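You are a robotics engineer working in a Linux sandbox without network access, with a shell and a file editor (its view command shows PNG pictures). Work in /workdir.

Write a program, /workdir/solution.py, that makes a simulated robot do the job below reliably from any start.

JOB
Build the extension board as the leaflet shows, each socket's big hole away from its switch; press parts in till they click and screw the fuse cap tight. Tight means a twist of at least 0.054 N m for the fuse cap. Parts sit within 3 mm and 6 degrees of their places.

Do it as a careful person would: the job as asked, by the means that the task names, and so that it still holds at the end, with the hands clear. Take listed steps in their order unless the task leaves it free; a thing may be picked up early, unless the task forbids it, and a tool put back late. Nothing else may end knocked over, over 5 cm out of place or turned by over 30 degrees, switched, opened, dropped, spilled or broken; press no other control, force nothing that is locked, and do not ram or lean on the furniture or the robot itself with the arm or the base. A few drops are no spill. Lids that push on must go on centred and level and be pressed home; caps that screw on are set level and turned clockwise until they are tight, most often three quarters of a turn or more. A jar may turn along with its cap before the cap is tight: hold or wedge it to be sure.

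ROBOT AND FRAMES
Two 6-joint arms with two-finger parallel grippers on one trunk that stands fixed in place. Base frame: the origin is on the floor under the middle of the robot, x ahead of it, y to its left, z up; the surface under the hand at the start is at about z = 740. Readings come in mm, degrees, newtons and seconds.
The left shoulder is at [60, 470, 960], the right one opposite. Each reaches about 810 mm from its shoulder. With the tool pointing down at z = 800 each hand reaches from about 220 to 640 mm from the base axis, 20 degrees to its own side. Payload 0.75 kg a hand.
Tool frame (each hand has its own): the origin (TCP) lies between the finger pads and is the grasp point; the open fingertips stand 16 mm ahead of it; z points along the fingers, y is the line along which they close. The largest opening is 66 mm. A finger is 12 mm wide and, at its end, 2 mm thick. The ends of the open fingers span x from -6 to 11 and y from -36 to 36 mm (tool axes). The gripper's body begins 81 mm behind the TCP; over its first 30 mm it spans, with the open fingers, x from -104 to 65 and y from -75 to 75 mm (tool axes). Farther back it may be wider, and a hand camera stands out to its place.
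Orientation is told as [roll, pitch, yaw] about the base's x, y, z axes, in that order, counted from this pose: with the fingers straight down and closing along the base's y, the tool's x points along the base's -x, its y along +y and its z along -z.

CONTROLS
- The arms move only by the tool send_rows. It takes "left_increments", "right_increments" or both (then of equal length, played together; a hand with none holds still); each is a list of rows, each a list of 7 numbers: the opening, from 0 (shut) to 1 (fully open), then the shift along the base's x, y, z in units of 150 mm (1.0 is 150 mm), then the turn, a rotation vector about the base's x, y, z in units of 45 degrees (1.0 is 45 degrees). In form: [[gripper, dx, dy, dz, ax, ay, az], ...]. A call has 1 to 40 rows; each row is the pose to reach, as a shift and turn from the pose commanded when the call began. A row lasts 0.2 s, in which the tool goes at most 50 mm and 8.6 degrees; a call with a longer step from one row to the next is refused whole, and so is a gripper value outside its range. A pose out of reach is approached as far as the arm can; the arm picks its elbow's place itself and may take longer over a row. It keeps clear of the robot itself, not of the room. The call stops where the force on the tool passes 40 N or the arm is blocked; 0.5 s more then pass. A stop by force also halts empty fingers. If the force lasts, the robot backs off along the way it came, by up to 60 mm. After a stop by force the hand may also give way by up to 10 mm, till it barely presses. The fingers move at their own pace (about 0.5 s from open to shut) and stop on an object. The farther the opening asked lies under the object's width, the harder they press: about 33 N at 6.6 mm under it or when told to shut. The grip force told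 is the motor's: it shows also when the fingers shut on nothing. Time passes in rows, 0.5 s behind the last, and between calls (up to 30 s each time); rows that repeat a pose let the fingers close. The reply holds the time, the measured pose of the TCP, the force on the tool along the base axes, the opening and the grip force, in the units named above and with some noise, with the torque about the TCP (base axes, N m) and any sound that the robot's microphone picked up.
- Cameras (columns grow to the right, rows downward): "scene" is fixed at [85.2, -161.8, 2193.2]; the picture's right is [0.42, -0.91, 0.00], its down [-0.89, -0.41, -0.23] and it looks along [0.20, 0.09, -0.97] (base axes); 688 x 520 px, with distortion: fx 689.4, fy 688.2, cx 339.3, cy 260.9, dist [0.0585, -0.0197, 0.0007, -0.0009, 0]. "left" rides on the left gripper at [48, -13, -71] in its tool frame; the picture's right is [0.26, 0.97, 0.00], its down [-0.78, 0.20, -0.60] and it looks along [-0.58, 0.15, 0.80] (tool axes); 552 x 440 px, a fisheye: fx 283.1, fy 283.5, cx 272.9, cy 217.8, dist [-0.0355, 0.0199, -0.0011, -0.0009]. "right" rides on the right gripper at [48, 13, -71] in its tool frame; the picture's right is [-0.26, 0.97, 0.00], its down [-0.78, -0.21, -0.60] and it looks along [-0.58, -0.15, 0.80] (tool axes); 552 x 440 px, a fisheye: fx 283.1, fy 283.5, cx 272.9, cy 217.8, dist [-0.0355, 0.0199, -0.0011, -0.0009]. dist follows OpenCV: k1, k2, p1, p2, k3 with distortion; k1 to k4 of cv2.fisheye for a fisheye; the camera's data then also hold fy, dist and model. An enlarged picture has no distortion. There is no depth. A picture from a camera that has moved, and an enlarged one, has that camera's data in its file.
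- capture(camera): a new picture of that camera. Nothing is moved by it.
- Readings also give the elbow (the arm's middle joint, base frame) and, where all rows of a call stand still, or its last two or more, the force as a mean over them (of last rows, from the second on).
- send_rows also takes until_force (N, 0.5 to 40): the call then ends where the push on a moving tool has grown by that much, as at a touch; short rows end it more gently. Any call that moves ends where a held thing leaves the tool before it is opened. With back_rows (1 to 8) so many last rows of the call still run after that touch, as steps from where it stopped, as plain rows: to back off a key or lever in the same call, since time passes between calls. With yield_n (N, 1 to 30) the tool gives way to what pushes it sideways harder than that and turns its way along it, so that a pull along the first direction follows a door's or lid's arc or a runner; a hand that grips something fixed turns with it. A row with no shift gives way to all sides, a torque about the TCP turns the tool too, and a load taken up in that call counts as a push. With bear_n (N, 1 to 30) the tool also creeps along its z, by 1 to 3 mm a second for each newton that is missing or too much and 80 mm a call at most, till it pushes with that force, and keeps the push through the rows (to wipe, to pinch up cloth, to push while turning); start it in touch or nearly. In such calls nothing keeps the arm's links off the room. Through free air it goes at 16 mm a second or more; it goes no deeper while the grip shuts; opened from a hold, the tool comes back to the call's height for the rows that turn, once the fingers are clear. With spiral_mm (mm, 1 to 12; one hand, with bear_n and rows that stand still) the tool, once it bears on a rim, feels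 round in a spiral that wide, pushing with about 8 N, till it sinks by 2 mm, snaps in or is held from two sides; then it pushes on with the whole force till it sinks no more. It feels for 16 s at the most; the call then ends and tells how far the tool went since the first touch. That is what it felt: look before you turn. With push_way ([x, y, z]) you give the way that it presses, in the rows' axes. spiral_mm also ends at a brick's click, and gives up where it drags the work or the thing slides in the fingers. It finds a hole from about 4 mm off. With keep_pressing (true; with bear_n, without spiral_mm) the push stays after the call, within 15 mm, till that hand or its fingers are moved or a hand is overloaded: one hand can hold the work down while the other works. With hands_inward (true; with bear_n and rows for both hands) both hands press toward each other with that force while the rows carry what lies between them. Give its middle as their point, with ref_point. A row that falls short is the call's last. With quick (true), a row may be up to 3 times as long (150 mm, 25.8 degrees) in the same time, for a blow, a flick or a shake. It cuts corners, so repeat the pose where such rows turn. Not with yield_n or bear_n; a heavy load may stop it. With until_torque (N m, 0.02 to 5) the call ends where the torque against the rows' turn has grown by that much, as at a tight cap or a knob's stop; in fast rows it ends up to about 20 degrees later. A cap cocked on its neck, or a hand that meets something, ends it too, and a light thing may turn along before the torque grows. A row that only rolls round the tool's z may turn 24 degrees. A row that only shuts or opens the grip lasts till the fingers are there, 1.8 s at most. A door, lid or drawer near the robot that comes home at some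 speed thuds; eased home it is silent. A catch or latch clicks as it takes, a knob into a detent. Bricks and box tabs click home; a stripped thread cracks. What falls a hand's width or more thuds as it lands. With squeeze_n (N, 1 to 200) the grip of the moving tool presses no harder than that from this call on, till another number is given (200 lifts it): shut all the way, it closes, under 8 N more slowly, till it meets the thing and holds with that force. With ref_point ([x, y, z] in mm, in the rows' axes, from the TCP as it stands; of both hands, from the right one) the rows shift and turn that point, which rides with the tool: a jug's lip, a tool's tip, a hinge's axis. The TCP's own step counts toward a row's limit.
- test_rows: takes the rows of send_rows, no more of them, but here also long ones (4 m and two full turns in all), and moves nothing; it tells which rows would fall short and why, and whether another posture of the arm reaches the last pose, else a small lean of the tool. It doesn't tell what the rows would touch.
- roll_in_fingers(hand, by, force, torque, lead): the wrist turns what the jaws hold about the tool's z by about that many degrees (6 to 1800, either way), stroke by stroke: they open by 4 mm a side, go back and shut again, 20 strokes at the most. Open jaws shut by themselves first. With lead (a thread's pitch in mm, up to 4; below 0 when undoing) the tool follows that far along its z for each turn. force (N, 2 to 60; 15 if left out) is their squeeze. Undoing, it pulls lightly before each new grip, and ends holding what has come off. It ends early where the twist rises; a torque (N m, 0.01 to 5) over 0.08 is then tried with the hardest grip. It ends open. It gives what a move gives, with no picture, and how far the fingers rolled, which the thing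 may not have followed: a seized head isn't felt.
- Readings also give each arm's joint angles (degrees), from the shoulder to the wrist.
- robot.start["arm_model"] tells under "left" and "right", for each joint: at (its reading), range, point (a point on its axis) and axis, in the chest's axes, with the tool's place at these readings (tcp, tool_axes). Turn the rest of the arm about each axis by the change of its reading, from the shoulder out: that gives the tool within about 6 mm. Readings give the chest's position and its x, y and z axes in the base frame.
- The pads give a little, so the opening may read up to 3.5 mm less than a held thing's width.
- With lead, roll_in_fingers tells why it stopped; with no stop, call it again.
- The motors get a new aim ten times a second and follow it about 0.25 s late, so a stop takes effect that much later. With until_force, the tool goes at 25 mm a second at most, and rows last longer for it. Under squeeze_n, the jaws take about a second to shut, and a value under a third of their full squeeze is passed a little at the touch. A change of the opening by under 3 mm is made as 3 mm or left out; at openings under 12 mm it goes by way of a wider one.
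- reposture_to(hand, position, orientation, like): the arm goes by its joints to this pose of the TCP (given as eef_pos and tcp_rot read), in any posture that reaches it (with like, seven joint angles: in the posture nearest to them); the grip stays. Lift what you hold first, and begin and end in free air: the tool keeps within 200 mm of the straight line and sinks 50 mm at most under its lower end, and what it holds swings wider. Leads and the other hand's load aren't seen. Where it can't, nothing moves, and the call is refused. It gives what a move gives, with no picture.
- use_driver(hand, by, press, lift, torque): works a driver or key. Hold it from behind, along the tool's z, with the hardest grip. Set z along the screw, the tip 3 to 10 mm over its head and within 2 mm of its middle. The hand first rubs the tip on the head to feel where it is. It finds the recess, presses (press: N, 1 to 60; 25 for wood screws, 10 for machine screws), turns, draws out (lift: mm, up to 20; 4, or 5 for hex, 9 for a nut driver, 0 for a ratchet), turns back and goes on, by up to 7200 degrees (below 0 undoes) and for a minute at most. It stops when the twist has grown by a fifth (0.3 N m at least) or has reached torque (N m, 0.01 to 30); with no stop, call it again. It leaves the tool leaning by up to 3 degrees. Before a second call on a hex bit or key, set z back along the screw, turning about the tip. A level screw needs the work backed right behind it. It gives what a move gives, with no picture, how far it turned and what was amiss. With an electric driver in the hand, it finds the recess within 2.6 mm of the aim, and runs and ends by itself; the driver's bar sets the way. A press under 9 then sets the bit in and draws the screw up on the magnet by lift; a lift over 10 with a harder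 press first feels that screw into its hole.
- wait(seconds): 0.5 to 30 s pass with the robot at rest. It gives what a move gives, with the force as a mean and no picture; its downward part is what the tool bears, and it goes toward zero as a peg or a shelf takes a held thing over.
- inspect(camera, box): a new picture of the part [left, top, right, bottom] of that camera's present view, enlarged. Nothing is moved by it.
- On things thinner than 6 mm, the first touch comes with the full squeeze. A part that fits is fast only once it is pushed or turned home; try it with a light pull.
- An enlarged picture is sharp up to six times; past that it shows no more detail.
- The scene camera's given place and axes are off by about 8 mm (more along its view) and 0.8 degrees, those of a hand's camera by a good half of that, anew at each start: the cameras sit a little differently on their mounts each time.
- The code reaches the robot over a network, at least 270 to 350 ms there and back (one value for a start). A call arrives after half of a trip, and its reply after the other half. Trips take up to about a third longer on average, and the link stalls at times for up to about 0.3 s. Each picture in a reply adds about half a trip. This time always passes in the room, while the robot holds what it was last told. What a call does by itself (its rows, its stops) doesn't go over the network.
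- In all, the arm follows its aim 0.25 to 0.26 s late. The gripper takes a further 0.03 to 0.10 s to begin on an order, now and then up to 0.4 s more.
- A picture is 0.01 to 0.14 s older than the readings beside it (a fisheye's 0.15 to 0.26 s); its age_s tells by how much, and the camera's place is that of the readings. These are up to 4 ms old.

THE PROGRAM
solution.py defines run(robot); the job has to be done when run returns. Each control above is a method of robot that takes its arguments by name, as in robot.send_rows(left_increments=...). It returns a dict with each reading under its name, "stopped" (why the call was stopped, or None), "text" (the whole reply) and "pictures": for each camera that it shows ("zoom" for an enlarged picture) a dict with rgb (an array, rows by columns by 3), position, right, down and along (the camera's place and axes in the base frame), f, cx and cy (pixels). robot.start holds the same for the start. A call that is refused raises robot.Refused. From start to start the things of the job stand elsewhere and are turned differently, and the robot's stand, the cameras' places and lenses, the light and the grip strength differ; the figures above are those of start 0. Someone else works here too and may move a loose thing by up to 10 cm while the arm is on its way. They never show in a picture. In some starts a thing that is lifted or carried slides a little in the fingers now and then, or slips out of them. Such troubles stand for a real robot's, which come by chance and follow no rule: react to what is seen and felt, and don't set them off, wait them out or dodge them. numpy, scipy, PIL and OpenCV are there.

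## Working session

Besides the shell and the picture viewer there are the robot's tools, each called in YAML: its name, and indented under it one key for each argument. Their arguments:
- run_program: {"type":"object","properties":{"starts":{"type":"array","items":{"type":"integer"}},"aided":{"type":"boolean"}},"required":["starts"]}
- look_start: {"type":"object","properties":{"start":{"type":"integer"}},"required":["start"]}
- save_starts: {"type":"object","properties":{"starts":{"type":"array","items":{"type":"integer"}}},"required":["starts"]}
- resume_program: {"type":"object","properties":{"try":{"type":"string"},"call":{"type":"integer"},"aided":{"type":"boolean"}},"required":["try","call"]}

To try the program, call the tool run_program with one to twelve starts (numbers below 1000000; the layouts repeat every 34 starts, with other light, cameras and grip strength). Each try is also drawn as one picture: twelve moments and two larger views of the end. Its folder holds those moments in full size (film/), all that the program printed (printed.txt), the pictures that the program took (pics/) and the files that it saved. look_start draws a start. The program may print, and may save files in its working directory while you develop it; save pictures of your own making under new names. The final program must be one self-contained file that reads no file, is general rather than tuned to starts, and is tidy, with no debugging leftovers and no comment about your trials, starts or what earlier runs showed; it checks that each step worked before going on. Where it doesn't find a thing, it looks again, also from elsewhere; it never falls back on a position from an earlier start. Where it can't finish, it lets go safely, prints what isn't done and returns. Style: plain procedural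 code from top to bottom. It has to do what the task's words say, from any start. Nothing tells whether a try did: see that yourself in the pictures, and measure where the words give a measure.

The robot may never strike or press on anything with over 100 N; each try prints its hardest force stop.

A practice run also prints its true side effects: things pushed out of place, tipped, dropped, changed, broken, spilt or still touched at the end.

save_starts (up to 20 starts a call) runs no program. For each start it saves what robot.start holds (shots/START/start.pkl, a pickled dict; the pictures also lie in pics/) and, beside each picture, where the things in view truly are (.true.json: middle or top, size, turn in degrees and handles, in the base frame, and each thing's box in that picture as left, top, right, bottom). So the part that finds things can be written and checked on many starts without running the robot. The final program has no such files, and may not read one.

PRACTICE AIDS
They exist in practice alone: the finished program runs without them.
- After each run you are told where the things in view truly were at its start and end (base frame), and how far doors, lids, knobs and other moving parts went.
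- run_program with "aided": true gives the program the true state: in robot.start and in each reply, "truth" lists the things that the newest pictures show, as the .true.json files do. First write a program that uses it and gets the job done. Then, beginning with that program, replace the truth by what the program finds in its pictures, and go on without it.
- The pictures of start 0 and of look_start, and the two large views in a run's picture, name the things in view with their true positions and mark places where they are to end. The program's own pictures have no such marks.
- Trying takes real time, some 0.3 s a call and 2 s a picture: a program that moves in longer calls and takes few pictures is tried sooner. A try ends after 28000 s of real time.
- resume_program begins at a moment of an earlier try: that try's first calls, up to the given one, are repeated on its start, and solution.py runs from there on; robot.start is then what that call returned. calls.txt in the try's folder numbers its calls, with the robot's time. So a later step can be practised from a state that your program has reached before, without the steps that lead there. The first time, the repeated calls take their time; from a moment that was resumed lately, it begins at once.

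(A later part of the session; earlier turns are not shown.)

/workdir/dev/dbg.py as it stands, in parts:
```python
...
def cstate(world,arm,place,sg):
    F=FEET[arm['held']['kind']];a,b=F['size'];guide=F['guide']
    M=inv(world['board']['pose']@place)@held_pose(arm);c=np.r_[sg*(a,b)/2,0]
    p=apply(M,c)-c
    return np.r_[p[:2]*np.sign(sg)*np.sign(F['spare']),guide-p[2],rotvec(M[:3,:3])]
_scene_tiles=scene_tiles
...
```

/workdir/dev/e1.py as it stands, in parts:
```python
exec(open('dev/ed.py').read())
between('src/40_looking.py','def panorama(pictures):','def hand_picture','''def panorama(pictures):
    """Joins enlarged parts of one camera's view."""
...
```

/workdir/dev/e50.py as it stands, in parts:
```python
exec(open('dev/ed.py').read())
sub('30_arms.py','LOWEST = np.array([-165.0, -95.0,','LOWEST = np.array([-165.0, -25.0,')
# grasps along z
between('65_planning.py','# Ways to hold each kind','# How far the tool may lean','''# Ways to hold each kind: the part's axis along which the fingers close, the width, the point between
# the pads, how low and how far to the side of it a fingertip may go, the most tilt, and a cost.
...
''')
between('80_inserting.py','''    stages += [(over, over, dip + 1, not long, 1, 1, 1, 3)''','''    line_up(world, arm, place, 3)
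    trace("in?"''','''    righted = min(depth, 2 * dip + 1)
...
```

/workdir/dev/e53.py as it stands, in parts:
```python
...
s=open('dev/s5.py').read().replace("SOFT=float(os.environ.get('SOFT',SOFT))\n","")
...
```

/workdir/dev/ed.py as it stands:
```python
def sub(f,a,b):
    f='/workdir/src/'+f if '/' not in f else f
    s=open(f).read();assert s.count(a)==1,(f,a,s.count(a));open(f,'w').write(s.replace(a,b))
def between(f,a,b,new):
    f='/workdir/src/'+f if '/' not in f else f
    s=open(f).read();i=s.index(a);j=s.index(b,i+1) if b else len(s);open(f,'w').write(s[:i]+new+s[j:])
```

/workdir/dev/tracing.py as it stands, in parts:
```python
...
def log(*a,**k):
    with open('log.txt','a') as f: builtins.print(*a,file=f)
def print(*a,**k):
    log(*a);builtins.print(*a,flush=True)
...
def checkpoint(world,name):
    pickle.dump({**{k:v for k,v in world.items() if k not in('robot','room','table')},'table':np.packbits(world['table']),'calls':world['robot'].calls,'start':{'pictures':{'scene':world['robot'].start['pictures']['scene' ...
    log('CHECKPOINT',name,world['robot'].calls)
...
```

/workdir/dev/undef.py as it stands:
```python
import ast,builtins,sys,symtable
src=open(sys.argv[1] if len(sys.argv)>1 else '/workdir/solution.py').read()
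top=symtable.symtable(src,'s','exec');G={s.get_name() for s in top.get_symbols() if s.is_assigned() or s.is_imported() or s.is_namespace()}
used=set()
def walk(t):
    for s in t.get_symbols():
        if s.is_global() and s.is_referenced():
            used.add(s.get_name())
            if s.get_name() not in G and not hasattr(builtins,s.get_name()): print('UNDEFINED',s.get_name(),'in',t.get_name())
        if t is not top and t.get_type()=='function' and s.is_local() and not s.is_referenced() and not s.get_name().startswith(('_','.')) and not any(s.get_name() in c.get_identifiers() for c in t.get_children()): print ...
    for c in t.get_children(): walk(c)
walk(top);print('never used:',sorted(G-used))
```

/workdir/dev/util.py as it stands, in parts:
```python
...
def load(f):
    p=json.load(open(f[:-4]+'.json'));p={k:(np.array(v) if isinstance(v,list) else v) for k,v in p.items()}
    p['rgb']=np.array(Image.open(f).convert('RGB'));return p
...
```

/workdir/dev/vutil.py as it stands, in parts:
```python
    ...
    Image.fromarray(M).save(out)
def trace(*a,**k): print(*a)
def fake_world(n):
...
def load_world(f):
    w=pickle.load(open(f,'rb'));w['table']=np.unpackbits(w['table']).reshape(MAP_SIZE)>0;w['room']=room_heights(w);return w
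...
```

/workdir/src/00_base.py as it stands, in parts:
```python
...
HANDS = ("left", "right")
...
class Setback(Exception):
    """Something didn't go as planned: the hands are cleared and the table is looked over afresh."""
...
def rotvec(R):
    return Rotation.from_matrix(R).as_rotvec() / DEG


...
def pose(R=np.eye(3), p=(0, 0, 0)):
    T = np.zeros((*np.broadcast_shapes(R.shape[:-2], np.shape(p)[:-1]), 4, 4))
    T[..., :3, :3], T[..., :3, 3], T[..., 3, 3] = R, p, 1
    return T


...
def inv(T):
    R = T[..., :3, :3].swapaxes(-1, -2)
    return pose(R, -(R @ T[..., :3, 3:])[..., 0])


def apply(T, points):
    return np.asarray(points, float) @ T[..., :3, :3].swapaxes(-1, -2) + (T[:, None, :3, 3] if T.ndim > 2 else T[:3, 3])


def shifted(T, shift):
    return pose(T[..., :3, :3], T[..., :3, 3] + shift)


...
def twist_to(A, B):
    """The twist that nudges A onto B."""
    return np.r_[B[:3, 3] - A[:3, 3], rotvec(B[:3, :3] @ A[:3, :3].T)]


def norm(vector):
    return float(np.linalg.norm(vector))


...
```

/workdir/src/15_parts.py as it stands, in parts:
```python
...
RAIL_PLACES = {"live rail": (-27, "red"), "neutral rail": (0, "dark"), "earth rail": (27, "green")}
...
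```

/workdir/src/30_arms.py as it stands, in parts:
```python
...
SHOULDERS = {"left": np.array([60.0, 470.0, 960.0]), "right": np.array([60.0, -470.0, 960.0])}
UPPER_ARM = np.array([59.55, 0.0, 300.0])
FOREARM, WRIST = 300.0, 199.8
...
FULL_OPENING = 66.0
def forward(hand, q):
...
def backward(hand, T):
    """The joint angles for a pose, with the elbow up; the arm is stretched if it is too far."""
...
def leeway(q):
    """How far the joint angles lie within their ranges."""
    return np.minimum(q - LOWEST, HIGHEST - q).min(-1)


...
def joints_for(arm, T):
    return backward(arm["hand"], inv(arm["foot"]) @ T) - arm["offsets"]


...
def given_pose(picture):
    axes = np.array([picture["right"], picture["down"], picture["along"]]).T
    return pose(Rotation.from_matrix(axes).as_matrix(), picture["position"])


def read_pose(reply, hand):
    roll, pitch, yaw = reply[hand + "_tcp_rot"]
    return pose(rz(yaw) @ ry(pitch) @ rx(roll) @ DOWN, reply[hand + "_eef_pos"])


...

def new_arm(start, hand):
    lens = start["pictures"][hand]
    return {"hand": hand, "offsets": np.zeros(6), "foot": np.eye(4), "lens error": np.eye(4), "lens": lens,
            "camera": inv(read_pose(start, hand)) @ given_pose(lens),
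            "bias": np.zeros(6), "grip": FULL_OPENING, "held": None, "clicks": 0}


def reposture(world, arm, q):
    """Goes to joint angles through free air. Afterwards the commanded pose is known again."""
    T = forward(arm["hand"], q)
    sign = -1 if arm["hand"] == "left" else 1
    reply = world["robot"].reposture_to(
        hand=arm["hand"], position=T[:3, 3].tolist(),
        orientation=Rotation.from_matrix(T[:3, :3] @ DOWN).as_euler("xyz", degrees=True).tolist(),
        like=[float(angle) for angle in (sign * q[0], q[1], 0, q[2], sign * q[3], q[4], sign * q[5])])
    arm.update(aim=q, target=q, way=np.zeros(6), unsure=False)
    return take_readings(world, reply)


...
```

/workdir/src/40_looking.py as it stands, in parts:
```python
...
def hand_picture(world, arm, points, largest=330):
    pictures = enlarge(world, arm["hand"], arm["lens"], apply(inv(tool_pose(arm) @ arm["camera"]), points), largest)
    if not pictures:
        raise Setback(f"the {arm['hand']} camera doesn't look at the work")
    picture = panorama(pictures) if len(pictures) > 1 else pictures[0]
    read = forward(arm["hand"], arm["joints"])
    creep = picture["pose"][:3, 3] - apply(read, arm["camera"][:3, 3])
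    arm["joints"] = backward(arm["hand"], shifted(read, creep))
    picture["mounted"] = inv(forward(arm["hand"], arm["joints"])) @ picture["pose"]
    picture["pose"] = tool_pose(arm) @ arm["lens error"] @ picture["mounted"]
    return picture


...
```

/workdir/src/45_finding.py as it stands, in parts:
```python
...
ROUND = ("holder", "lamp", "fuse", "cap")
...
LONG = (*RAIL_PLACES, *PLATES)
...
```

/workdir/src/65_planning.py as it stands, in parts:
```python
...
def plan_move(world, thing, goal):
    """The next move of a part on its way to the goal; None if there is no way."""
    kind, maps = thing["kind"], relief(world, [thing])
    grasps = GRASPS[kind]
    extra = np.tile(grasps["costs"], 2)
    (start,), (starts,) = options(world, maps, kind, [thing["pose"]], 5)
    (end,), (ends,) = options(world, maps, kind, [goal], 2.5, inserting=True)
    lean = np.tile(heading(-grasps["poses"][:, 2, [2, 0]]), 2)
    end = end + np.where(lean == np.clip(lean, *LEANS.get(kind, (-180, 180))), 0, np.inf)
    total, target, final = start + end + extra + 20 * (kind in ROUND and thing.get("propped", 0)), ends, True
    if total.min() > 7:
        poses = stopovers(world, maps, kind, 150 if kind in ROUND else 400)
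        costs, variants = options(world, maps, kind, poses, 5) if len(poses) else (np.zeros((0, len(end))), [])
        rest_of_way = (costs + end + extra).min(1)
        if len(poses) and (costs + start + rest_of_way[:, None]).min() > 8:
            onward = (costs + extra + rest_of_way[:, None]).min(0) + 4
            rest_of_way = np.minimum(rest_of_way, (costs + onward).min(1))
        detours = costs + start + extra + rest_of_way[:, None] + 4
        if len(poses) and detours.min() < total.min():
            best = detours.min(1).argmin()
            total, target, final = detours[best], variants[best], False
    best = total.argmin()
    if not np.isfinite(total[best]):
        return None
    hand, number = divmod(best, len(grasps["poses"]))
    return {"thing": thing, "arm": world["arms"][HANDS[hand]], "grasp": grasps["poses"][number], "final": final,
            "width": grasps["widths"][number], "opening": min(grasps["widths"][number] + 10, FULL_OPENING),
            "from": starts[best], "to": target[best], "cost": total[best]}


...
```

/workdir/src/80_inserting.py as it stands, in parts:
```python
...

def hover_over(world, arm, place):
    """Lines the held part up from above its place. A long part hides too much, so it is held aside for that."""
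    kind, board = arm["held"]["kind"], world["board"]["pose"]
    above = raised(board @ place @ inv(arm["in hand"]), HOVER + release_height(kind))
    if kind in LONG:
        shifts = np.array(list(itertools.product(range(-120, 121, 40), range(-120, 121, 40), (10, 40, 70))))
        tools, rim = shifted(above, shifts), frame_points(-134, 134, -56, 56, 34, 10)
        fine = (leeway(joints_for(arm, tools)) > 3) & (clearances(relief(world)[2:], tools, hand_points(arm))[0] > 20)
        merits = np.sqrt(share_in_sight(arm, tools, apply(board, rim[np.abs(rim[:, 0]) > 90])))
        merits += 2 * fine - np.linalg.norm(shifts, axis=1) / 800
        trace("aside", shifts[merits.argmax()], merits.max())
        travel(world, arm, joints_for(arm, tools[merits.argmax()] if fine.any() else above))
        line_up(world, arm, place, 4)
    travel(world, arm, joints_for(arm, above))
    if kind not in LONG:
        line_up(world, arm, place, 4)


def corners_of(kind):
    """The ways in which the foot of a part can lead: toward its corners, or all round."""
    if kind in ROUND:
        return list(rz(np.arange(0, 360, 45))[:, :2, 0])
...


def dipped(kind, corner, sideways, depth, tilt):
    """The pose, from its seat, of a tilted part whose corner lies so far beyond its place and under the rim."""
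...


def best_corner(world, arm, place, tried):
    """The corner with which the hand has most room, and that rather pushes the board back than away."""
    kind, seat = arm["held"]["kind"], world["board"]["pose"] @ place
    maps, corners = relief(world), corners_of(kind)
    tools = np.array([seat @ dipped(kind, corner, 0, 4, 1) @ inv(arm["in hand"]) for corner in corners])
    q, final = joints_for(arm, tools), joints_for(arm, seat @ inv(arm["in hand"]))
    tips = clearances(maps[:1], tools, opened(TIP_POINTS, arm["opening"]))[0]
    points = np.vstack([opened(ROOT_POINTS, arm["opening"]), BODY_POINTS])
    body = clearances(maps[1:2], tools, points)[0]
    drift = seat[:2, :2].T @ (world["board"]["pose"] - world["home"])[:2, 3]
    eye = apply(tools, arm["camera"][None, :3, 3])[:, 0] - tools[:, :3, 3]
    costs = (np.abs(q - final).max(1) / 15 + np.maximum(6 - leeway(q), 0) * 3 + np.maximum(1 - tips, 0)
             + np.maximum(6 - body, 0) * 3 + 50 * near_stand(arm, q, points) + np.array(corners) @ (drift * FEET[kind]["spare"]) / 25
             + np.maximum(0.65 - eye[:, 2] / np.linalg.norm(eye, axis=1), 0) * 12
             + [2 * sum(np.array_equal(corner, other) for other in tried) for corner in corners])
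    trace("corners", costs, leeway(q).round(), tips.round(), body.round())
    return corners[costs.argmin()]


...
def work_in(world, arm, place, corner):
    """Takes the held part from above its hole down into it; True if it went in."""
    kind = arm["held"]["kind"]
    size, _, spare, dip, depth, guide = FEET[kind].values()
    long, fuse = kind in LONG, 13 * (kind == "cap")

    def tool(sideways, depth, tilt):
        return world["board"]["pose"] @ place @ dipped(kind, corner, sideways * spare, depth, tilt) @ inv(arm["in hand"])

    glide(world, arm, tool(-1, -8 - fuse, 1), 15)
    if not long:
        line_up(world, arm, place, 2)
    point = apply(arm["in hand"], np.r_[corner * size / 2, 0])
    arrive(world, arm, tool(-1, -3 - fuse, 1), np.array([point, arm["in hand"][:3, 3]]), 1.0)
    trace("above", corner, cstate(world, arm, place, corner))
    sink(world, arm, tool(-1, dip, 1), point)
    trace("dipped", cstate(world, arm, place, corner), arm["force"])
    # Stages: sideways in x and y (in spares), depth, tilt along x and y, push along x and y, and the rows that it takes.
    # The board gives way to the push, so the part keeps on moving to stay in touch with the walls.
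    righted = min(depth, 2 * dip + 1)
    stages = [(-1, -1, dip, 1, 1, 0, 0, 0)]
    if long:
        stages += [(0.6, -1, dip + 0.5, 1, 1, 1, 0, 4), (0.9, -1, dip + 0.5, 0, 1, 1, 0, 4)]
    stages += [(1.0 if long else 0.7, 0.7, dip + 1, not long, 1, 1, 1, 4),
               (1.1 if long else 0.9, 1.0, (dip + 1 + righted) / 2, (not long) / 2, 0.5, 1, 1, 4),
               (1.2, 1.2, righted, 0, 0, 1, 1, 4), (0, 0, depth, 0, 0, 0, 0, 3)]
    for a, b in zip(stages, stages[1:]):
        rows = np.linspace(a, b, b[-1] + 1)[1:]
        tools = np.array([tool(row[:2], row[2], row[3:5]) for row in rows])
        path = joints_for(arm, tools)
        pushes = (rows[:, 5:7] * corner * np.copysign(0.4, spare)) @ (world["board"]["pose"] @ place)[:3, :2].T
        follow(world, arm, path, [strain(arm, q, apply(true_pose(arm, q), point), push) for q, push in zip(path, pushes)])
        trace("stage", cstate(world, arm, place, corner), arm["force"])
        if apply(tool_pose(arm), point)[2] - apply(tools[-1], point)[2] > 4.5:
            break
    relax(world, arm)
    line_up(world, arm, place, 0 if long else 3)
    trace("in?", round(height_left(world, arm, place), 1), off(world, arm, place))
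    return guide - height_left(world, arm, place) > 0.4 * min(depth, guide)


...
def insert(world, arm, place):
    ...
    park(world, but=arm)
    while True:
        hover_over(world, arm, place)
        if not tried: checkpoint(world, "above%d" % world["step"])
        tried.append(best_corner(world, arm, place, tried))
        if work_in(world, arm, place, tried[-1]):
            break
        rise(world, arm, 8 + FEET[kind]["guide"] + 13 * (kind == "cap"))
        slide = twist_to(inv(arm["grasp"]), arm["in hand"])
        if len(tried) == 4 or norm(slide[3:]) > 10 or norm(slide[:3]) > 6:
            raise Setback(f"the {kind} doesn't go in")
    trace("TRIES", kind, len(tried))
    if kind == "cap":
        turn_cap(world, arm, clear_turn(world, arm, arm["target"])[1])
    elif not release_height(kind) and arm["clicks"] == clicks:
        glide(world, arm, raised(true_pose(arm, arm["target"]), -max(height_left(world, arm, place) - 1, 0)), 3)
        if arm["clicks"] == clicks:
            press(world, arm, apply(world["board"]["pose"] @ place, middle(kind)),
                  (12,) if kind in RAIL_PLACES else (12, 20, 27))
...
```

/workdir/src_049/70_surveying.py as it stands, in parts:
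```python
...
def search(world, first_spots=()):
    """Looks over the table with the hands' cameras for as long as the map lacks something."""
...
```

```bash
cd /workdir && cat > dev/t66.py <<'E'
exec(open('dev/vutil.py').read())
for n in (0,3,7,16,20,9,12):
    try: st=pickle.load(open(f'shots/{n}/start.pkl','rb'))
    except Exception as e: continue
    print(n,[ (new_arm(st,h)['camera'][:3,3].round(2), rotvec(new_arm(st,h)['camera'][:3,:3]).round(2)) for h in HANDS])
for r in ('053_start7','053_start20'):
    M=pickle.load(open('runs/%s/moves.pkl'%r,'rb'));w=load_world('runs/%s/ck_cal.pkl'%r)
    for h in HANDS:
        c=np.array([(inv(forward(h,m['start']))@forward(h,m['joints']))[:3,3] for m in M if m['kind']=='picture' and m['hand']==h])
        print(r,h,len(c),'creep in tool mean',c.mean(0),'sd',c.std(0),'camera',w['arms'][h]['camera'][:3,3],'->',w['arms'][h]['camera'][:3,3]+c.mean(0))
E
python3 dev/t66.py; cat src/60_calibrating.py
```

```text
0 [(array([ 49.31, -12.22, -69.76]), array([-31.28, -23.91,  72.52])), (array([ 47.17,  12.88, -70.28]), array([-25.73, -33.18, 100.88]))]
3 [(array([ 47.8 , -13.93, -69.68]), array([-31.12, -23.99,  72.42])), (array([ 48.67,  13.09, -70.36]), array([-25.71, -33.36, 100.78]))]
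7 [(array([ 49.01, -13.26, -69.78]), array([-31.19, -24.  ,  72.44])), (array([ 47.92,  13.21, -70.68]), array([-25.85, -33.31, 100.83]))]
16 [(array([ 48.26, -13.72, -70.11]), array([-31.22, -23.91,  72.47])), (array([ 48.27,  13.4 , -70.75]), array([-25.66, -33.32, 100.78]))]
20 [(array([ 47.08, -13.19, -69.7 ]), array([-31.12, -24.01,  72.47])), (array([ 48.47,  12.45, -70.49]), array([-25.58, -33.44, 100.76]))]
9 [(array([ 47.87, -11.65, -69.89]), array([-31.24, -24.12,  72.47])), (array([ 47.87,  12.06, -70.36]), array([-25.79, -33.45, 100.81]))]
12 [(array([ 47.27, -12.09, -69.86]), array([-31.07, -23.95,  72.4 ])), (array([ 48.02,  12.35, -70.33]), array([-25.58, -33.41, 100.7 ]))]
053_start7 left 30 creep in tool mean [-1.01  0.35 -0.28] sd [0.96 0.99 0.65] camera [ 49.01 -13.26 -69.78] -> [ 48.   -12.91 -70.06]
053_start7 right 11 creep in tool mean [-0.06 -0.6   0.41] sd [0.44 0.42 0.25] camera [ 47.92  13.21 -70.68] -> [ 47.86  12.61 -70.27]
053_start20 left 33 creep in tool mean [0.87 0.56 0.01] sd [0.61 0.8  0.54] camera [ 47.08 -13.19 -69.7 ] -> [ 47.95 -12.63 -69.69]
053_start20 right 11 creep in tool mean [-0.53  0.34 -0.41] sd [0.52 0.64 0.26] camera [ 48.47  12.45 -70.49] -> [ 47.94  12.79 -70.9 ]
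# ---------------------------------------------------------------- calibrating the arms on the shell
# An arm's errors: six joint offsets, the shift and tilt of its foot, the shift and turn of its camera.

ERROR_SIZES = np.array([2.5, 1.5, 1.5, 4, 4, 4, 20, 20, 6, 0.4, 0.4, 4, 4, 4, 0.5, 0.5, 0.5])


def with_errors(arm, errors):
    shoulder, eye = pose(p=SHOULDERS[arm["hand"]]), pose(p=arm["camera"][:3, 3])
    return {"offsets": errors[:6], "foot": nudged(shoulder, np.r_[errors[6:11], 0]) @ inv(shoulder),
            "lens error": nudged(eye, errors[11:]) @ inv(eye)}


def seen_at(arm, errors, view):
    """Where a view puts the shell if the arm has these errors."""
    trial = {**arm, **with_errors(arm, errors)}
    return true_pose(trial, view["joints"]) @ trial["lens error"] @ view["shell"]


def sensitivity(arm, errors, view):
    T = seen_at(arm, errors, view)
    return np.array([twist_to(T, seen_at(arm, errors + step, view)) for step in np.eye(17) * 0.01]).T / 0.01


def fit_errors(arm, errors, views, shell):
    """The errors that best explain the views, their covariance and each view's misfit."""
    for _ in range(4):
        information, pull, misfits = np.diag(ERROR_SIZES ** -2), -errors / ERROR_SIZES ** 2, []
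        for view in views:
            J, residual = sensitivity(arm, errors, view), twist_to(seen_at(arm, errors, view), shell)
            weight = np.linalg.inv(2 * view["covariance"] + spread(0.4, 0.08))
            misfits.append(residual @ weight @ residual)
            weight /= 1 + misfits[-1] / 20 * (len(views) > 4)
            information += J.T @ weight @ J
            pull += J.T @ weight @ residual
        errors = errors + np.linalg.solve(information, pull)
    return errors, np.linalg.inv(information), np.array(misfits)


def calibrate(world, arm):
    """Looks at the shell in many postures, till enough views agree on the arm's errors."""
    shell, maps = world["board"]["pose"], relief(world)
    park(world, but=arm)
    choices = []
    for x, distance in ((-50, 200), (50, 200), (0, 280), (0, 400)):
        q, lines = viewpoints(arm, maps, apply(shell, (x, 0, 20)), distance)
        choices += list(q[(lines[:, 2] < -np.cos(55 * DEG)) & (np.abs(q[:, 5]) < 130) & (np.abs(q[:, 3]) < 90)])
    choices = np.array(choices)
    errors, covariance, views, misfits = np.zeros(17), np.diag(ERROR_SIZES ** 2), [], []
    novelty = -np.abs(choices - np.median(choices, 0)).sum(1)
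    for attempt in range(18):
        travel(world, arm, choices[novelty.argmax()])
        apart = np.linalg.norm((choices - choices[novelty.argmax()]) * (3, 3, 2, 1, 1.5, 0.6), axis=1)
        novelty = np.minimum(novelty, apart) if attempt else apart
        picture = hand_picture(world, arm, surroundings("shell", shell, 12 if len(views) > 3 else 40), 1000)
        view = {"joints": arm["joints"], "shell": picture["mounted"] @ inv(picture["pose"]) @ shell}
        J = sensitivity(arm, errors, view)
        fit = locate(picture, MODELS["shell"], shell, J @ covariance @ J.T + spread(2, 0.5), [fingers(arm)])
        if fit and fit["score"] > 0.55:
            fit = refine(picture, MODELS["shell"], fit["pose"], fit["pose"], spread(20, 5), [fingers(arm)], (3, 2))
            view.update(shell=picture["mounted"] @ inv(picture["pose"]) @ fit["pose"], covariance=fit["covariance"])
            views.append(view)
            errors, covariance, misfits = fit_errors(arm, errors, views, shell)
            arm.update(with_errors(arm, errors))
            trace("view", arm["hand"], arm["joints"].round(), round(fit["score"], 2), misfits.round(), picture=picture, fits=[fit])
        if np.sum(np.less(misfits, 30)) >= 11:
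            trace("errors", errors, np.sqrt(np.diag(covariance)))
            return
    raise Setback(f"the {arm['hand']} camera's views of the shell don't agree")
```

```bash
cd /workdir && cat > dev/t66.py <<'E'
exec(open('dev/vutil.py').read())
for r in ('053_start7','053_start20'):
    M=pickle.load(open('runs/%s/moves.pkl'%r,'rb'));w=load_world('runs/%s/ck_cal.pkl'%r)
    for h in HANDS:
        P=[m for m in M if m['kind']=='picture' and m['hand']==h]
        A=np.vstack([np.c_[np.eye(3),forward(h,m['start'])[:3,:3]] for m in P]);y=np.concatenate([(forward(h,m['joints'])-forward(h,m['start']))[:3,3] for m in P])
        c=np.linalg.lstsq(A,y,rcond=None)[0]
        print(r,h,'base',c[:3],'mount',w['arms'][h]['camera'][:3,3]+c[3:],'resid sd',(y-A@c).reshape(-1,3).std(0))
E
python3 dev/t66.py; python3 - <<'E'
import pickle
st=pickle.load(open('/workdir/shots/7/start.pkl','rb'))
print({k:v for k,v in st.items() if k not in('pictures','arm_model','text','truth')})
print(st['arm_model']['left'].get('tcp') if isinstance(st['arm_model']['left'],dict) else '')
E
```

```text
053_start7 left base [-1.15 -0.58 -1.18] mount [ 48.05 -12.67 -71.01] resid sd [0.19 0.25 0.35]
053_start7 right base [ 0.2  0.6 -0.6] mount [ 47.99  12.68 -70.95] resid sd [0.29 0.19 0.17]
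053_start20 left base [ 0.96 -0.49 -1.03] mount [ 48.04 -12.7  -70.8 ] resid sd [0.17 0.24 0.49]
053_start20 right base [-0.63 -0.16 -0.41] mount [ 48.01  12.85 -70.94] resid sd [0.21 0.27 0.23]
{'stopped': None, 'time_s': 0.0, 'left_eef_pos': [277.3, 80.7, 1081.0], 'left_tcp_rot': [0.9, 0.4, -0.3], 'left_wrist_force': [0.3, 0.5, 0.7], 'left_moment': [-0.02, 0.04, -0.02], 'left_opening': 66.0, 'left_gripper_force': 0.1, 'left_joint angles': [60.8, 19.1, 0.0, 59.9, 0.0, 101.9, 60.5], 'left_elbow': [134.8, 334.9, 1223.8], 'right_eef_pos': [355.6, -217.5, 1044.2], 'right_tcp_rot': [-0.6, 0.8, 0.3], 'right_wrist_force': [0.1, -0.7, 0.1], 'right_moment': [-0.01, 0.0, -0.03], 'right_opening': 66.0, 'right_gripper_force': 0.1, 'right_joint angles': [40.5, 6.3, 0.0, 85.1, 0.1, 89.6, 40.1], 'right_elbow': [130.0, -410.1, 1252.1], 'chest position': [0.1, 0.0, 959.9], 'chest axes': [[1.0, -0.0002, 0.0], [0.0002, 1.0, 0.0], [0.0, 0.0, 1.0]]}
[277.5, 80.8, 121.0]
```

```bash
cd /workdir && cat > dev/t67.py <<'E'
import re,glob,numpy as np
for f in sorted(glob.glob('runs/04[89]*/log.txt')+glob.glob('runs/05[01]*/log.txt')):
    L=open(f).read().split('\n');out=[];n=0;state=None;picks=0
    for l in L:
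        if '] shut ' in l: state=0;prev=np.zeros(6);picks+=1
        if 'above' in l and 'CHECK' not in l or 'put down' in l: state=None
        if 'left the tool' in l and 'ROBOT' in l: out.append('OUT@%s(state %s)'%(l.split(']')[0][1:],state))
        m=re.search(r'\[(\d+)\] in hand (\w+ ?[a-z]*) \[.*?\] \[(.*?)\]',l)
        if m and state is not None:
            v=np.array(m.group(3).split(),float);d=v-prev
            if np.linalg.norm(d[:3])>3.3 or np.linalg.norm(d[3:])>6: out.append('%s@%s look%d %s'%(m.group(2),m.group(1),state,d[[0,2,4]].round().astype(int)))
            prev=v;state+=1
    print(f[5:-8],picks,'; '.join(out))
E
python3 dev/t67.py; grep -B8 -A3 "left the tool" runs/048_start9/log.txt | cut -c1-130 | head -14
```

```text
048_start0 29 cap@858 look2 [0 2 7]; cap@896 look0 [-2 -1 -7]
048_start1 18 
048_start4 0 
048_start9 28 neutral rail@111 look2 [-3  4 -4]; OUT@211(state None); switch@598 look1 [-2  3  3]; cap@826 look1 [0 2 7]
049_start10 33 cover@781 look1 [0 6 0]; cap@983 look0 [-4  4 -7]; cap@985 look1 [-1  5 10]; cap@1052 look0 [-4  2 -4]
049_start12 9 neutral rail@226 look1 [-2  3 -4]
049_start15 29 
049_start16 11 
049_start18 6 
049_start19 15 frame@275 look1 [0 4 0]
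049_start20 4 
049_start21 16 
049_start22 6 
049_start3 19 
049_start5 29 frame@249 look1 [0 4 0]; socket@387 look1 [0 5 1]; cover@792 look1 [1 6 0]; fuse@851 look0 [-4 -1  0]; fuse@855 look2 [ 4  1 -4]
049_start7 12 socket@477 look1 [1 4 2]; socket@536 look1 [ 1  5 -1]
050_start17 0 
051_start16 18 socket@449 look1 [1 5 1]; OUT@466(state None); socket@977 look2 [ 6 -2 17]
051_start20 27 
051_start3 36 switch@129 look0 [-11 -11   3]; switch@131 look1 [ 8  9 -3]
051_start7 30 holder@868 look1 [4 4 0]; OUT@1260(state None)
[204] in hand surge guard [0.17 0.86 0.81] [ 1.07 -0.05  1.24 -0.26  0.2  -0.27] #64
[204] board 0.79 [ 5.18  3.49  0.56  0.08 -0.25  0.92] #65
[204] in? 3.2 [ 0.03 -0.61  2.53 -0.89 -1.48 -0.33] 
[204] TRIES surge guard 2 
[206] press 12 [ 2.99  2.87  4.96  0.6  -0.68  0.41] [ 5.   4.8 20. ] 
[207] press 20 [ 2.91  2.88  4.89  0.46 -0.86  0.38] [ 6.5  7.1 25.5] 
[208] ROBOT send_rows heard: snap
[208] press 27 [ 3.02  3.08  3.4   0.35 -0.94  0.37] [ 5.4  7.1 31. ] 
[211] ROBOT send_rows stopped in row 5 (right hand): the held thing left the tool; the commanded pose is now the measured one
Setback: the right arm was stopped: stopped in row 5 (right hand): the held thing left the tool; the commanded pose is now the mea
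[222] found {} [] #66
[222] found {} [] 
CHECKPOINT done3 222
```

```bash
cd /workdir && cat > dev/e2.py <<'E'
exec(open('dev/ed.py').read())
between('30_arms.py','def new_arm','def reposture','''def new_arm(start, hand):
    """The camera's given place is shifted against the tool's reading, by the same amount in all postures."""
    lens, read = start["pictures"][hand], read_pose(start, hand)
    camera = pose((inv(read) @ given_pose(lens))[:3, :3], CAMERA_PLACES[hand])
    return {"hand": hand, "offsets": np.zeros(6), "foot": np.eye(4), "lens error": np.eye(4), "lens": lens,
            "camera": camera, "camera shift": (given_pose(lens) - read @ camera)[:3, 3],
            "bias": np.zeros(6), "grip": FULL_OPENING, "held": None, "clicks": 0}


''')
sub('30_arms.py','UPPER_ARM =','CAMERA_PLACES = {"left": (48, -12.7, -71), "right": (48, 12.7, -71)}\nUPPER_ARM =')
sub('40_looking.py','''    read = forward(arm["hand"], arm["joints"])
    creep = picture["pose"][:3, 3] - apply(read, arm["camera"][:3, 3])
    arm["joints"] = backward(arm["hand"], shifted(read, creep))
    picture["mounted"] = inv(forward(arm["hand"], arm["joints"])) @ picture["pose"]
''','''    read, given = forward(arm["hand"], arm["joints"]), shifted(picture["pose"], -arm["camera shift"])
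    creep = (given - read @ arm["camera"])[:3, 3]
    arm["joints"] = backward(arm["hand"], shifted(read, creep))
    picture["mounted"] = inv(forward(arm["hand"], arm["joints"])) @ given
''')
sub('80_inserting.py','''def best_corner(world''','''def tilted_poses(kind):
    """For each corner, the poses from its seat in which a part leans most on its way in."""
    return np.array([[dipped(kind, corner, 0, 4, tilt) for tilt in ((1, 1), (kind not in LONG, 1))]
                     for corner in corners_of(kind)])


def best_corner(world''')
sub('80_inserting.py','''    tools = np.array([seat @ dipped(kind, corner, 0, 4, 1) @ inv(arm["in hand"]) for corner in corners])
    q, final = joints_for(arm, tools), joints_for(arm, seat @ inv(arm["in hand"]))
''','''    tools = seat @ tilted_poses(kind) @ inv(arm["in hand"])
    room, tools = leeway(joints_for(arm, tools)).min(1), tools[:, 0]
    q, final = joints_for(arm, tools), joints_for(arm, seat @ inv(arm["in hand"]))
''')
sub('80_inserting.py','np.maximum(6 - leeway(q), 0) * 3','np.maximum(8 - room, 0) * 3')
sub('80_inserting.py','''    trace("corners", costs, leeway(q).round(), tips.round(), body.round())
''','''    trace("corners", costs, room.round(), tips.round(), body.round())
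    if room[costs.argmin()] < 0:
        raise Setback(f"the arm can't tilt the {kind} into its place")
''')
sub('65_planning.py','''    total, target, final = start''','''    for arm, costs, seats in zip(world["arms"].values(), end.reshape(2, -1), ends.reshape(2, -1, 1, 1, 4, 4)):
        room = leeway(joints_for(arm, seats @ tilted_poses(kind) @ grasps["poses"][:, None, None])).min(2)
        costs += np.clip(10 - room.max(1), 0, 12) + (room < 6).mean(1) * 2
    total, target, final = start''')
sub('80_inserting.py','> 0.4 * min(depth, guide)','> min(0.4 * min(depth, guide), 3)')
sub('80_inserting.py','''    long, fuse = kind in LONG, 13 * (kind == "cap")
''','''    long, fuse = kind in LONG, 13 * (kind == "cap")
    entry = TUNE.get("entry", -0.45 if kind in ROUND else -1)
    dip = TUNE.get("dip", dip)
''')
s=open('src/80_inserting.py').read()
s=s.replace('tool(-1, -8 - fuse, 1)','tool(entry, -8 - fuse, 1)').replace('tool(-1, -3 - fuse, 1), np.array([point, arm["in hand"][:3, 3]]), 1.0)','tool(entry, -3 - fuse, 1), np.array([point, arm["in hand"][:3, 3]]), TUNE.get("tolerance", 1.0))').replace('tool(-1, dip, 1)','tool(entry, dip, 1)').replace('stages = [(-1, -1, dip','stages = [(entry, entry, dip').replace('np.copysign(0.4, spare)','np.copysign(TUNE.get("push", 0.4), spare)')
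open('src/80_inserting.py','w').write(s)
sub('80_inserting.py','''        hover_over(world, arm, place)
        if not tried: checkpoint(world, "above%d" % world["step"])
''','''        hover_over(world, arm, place)
        slide = twist_to(inv(arm["grasp"]), arm["in hand"])
        if kind not in ("fuse", *RAIL_PLACES) and (norm(slide[3:]) > 10 or slide[2] > 3 or norm(slide[:3]) > 6):
            raise Setback(f"the {kind} has slid in the fingers")
        if not tried: checkpoint(world, "above%d" % world["step"])
''')
sub('80_inserting.py','''        slide = twist_to(inv(arm["grasp"]), arm["in hand"])
        if len(tried) == 4 or norm(slide[3:]) > 10 or norm(slide[:3]) > 6:
''','''        if len(tried) == 4:
''')
E
python3 dev/e2.py; echo "TUNE={}" >> dev/tracing.py; sed -i 's/^def trace(\*a,\*\*k): print(\*a)/TUNE={}\n&/' dev/vutil.py; sed -i "s/p\[:2\]\*np.sign(sg)\*np.sign(F\['spare'\])/(rz(-heading(sg))[:2,:2]@p[:2] if arm['held']['kind'] in ROUND else p[:2]*np.sign(sg))*np.sign(F['spare'])/" dev/dbg.py; grep -n "def cstate" -A5 dev/dbg.py; ./build.sh dev/dbg.py; python3 dev/undef.py | grep -v unused
```

```text
3:def cstate(world,arm,place,sg):
4-    F=FEET[arm['held']['kind']];a,b=F['size'];guide=F['guide']
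5-    M=inv(world['board']['pose']@place)@held_pose(arm);c=np.r_[sg*(a,b)/2,0]
6-    p=apply(M,c)-c
7-    return np.r_[(rz(-heading(sg))[:2,:2]@p[:2] if arm['held']['kind'] in ROUND else p[:2]*np.sign(sg))*np.sign(F['spare']),guide-p[2],rotvec(M[:3,:3])]
8-_scene_tiles=scene_tiles
never used: ['_', 'grasps_of', 'rail_faces', 'restore', 'run', 'time']
```

```bash
cd /workdir && ls src dev | head -120 && wc -l src/* && python3 dev/undef.py; cat build.sh; cat dev/dbg.py | head -150
```

```text
dev:
a1.pkl
a1.py
a2.py
a3.py
a4.py
a5.py
a6.py
a7.py
a8.py
a9.py
an1.py
an2.py
an3.py
an4.py
b1.py
b2.py
b3.py
bundle.py
bundle2.py
dbg.py
e1.py
e10.py
e11.py
e12.py
e13.py
e14.py
e15.py
e16.py
e17.py
e18.py
e19.py
e2.py
e20.py
e21.py
e22.py
e23.py
e24.py
e25.py
e26.py
e27.py
e28.py
e29.py
e3.py
e30.py
e31.py
e32.py
e4.py
e5.py
e50.py
e51.py
e52.py
e53.py
e6.py
e7.py
e8.py
e9.py
ed.py
f1.py
f2.py
f3.py
g1.py
g2.py
g3.py
handeye.pkl
ins.py
kin0.py
lg.py
par.sh
poke.py
r1.py
r_first.py
r_fric.py
s1.py
s2.py
s3.py
s4.py
s5.py
sum.sh
t1.py
t10.py
t11.py
t12.py
t13.py
t14.py
t15.py
t16.py
t17.py
t2.py
t3.py
t4.py
t5.py
t50.py
t51.py
t52.py
t53.py
t54.py
t55.py
t56.py
t6.py
t60.py
t61.py
t62.py
t63.py
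t64.py
t65.py
t66.py
t67.py
t7.py
t8.py
t9.py
tilt.py
tracing.py
undef.py
util.py
v1.py
vutil.py
world0.pkl
world1.pkl
world11.pkl
   126 src/00_base.py
    88 src/10_shapes.py
   100 src/15_parts.py
   260 src/20_vision.py
   141 src/30_arms.py
   105 src/40_looking.py
   224 src/45_finding.py
    95 src/50_clearance.py
   182 src/55_moving.py
    70 src/60_calibrating.py
   184 src/65_planning.py
   124 src/70_surveying.py
   163 src/75_handling.py
   268 src/80_inserting.py
    58 src/85_screwing.py
    98 src/90_main.py
  2286 total
unused x in lathe
unused y in lathe
unused diameter in lathe
unused T in placed
unused seen in refine
unused world in enlarge
unused ys in enlarge
unused side in fence_off
unused rests in find_things
unused spacing in frame_points
unused spacing in finger_points
unused without in relief
unused stations in resample
unused T in sensitivity
unused maps in options
unused inserting in options
unused tools in options
unused openings in options
unused but in board_model
unused kind in things_of
unused states in things_of
unused thing in neighbours
unused reach in neighbours
unused doubt in best_fit
unused enough in look_in_hand
unused corner in tilted_poses
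unused tried in best_corner
unused maps in press_with_fingertips
unused k in log
unused k in print
never used: ['_', 'grasps_of', 'rail_faces', 'restore', 'run', 'time']
#!/bin/bash
cd /workdir; cat src/[0-9]*.py dev/tracing.py "$@" > solution.py; python3 -m py_compile solution.py
def off(world,arm,place): 
    P=inv(world['board']['pose']@place)@held_pose(arm);return np.r_[P[:3,3],rotvec(P[:3,:3])]
def cstate(world,arm,place,sg):
    F=FEET[arm['held']['kind']];a,b=F['size'];guide=F['guide']
    M=inv(world['board']['pose']@place)@held_pose(arm);c=np.r_[sg*(a,b)/2,0]
    p=apply(M,c)-c
    return np.r_[(rz(-heading(sg))[:2,:2]@p[:2] if arm['held']['kind'] in ROUND else p[:2]*np.sign(sg))*np.sign(F['spare']),guide-p[2],rotvec(M[:3,:3])]
_scene_tiles=scene_tiles
def scene_tiles(world):
    tiles=_scene_tiles(world)
    if not os.path.exists('tiles.pkl'): pickle.dump([{k:v for k,v in t.items() if k!='smooth'} for t in tiles],open('tiles.pkl','wb'))
    return tiles
MOVES=[]
_follow=follow
def follow(world,arm,path,extra=0.0,pressing=False,**options):
    start=arm['joints']
    r=_follow(world,arm,path,extra,pressing,**options)
    MOVES.append(dict(kind='move',call=world['robot'].calls,hand=arm['hand'],start=start,path=np.array(path),aim=arm['aim'],target=arm['target'],way=arm['way'],bias=arm['bias'],joints=arm['joints'],t=r['time_s'],force=arm['force'],held=arm['held'] and arm['held']['kind'],caller=sys._getframe(1).f_code.co_name))
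    return r
_hand_picture=hand_picture
def hand_picture(world,arm,points,largest=330):
    before=arm['joints'];p=_hand_picture(world,arm,points,largest);r=world['robot'].last
    MOVES.append(dict(kind='picture',call=world['robot'].calls,hand=arm['hand'],start=before,aim=arm['aim'],target=arm['target'],way=arm['way'],bias=arm['bias'],joints=arm['joints'],t=r.get('time_s'),keys=list(r)))
    if len(MOVES)%10==0 or 1: pickle.dump(MOVES,open('moves.pkl','wb'))
    return p
import sys
```

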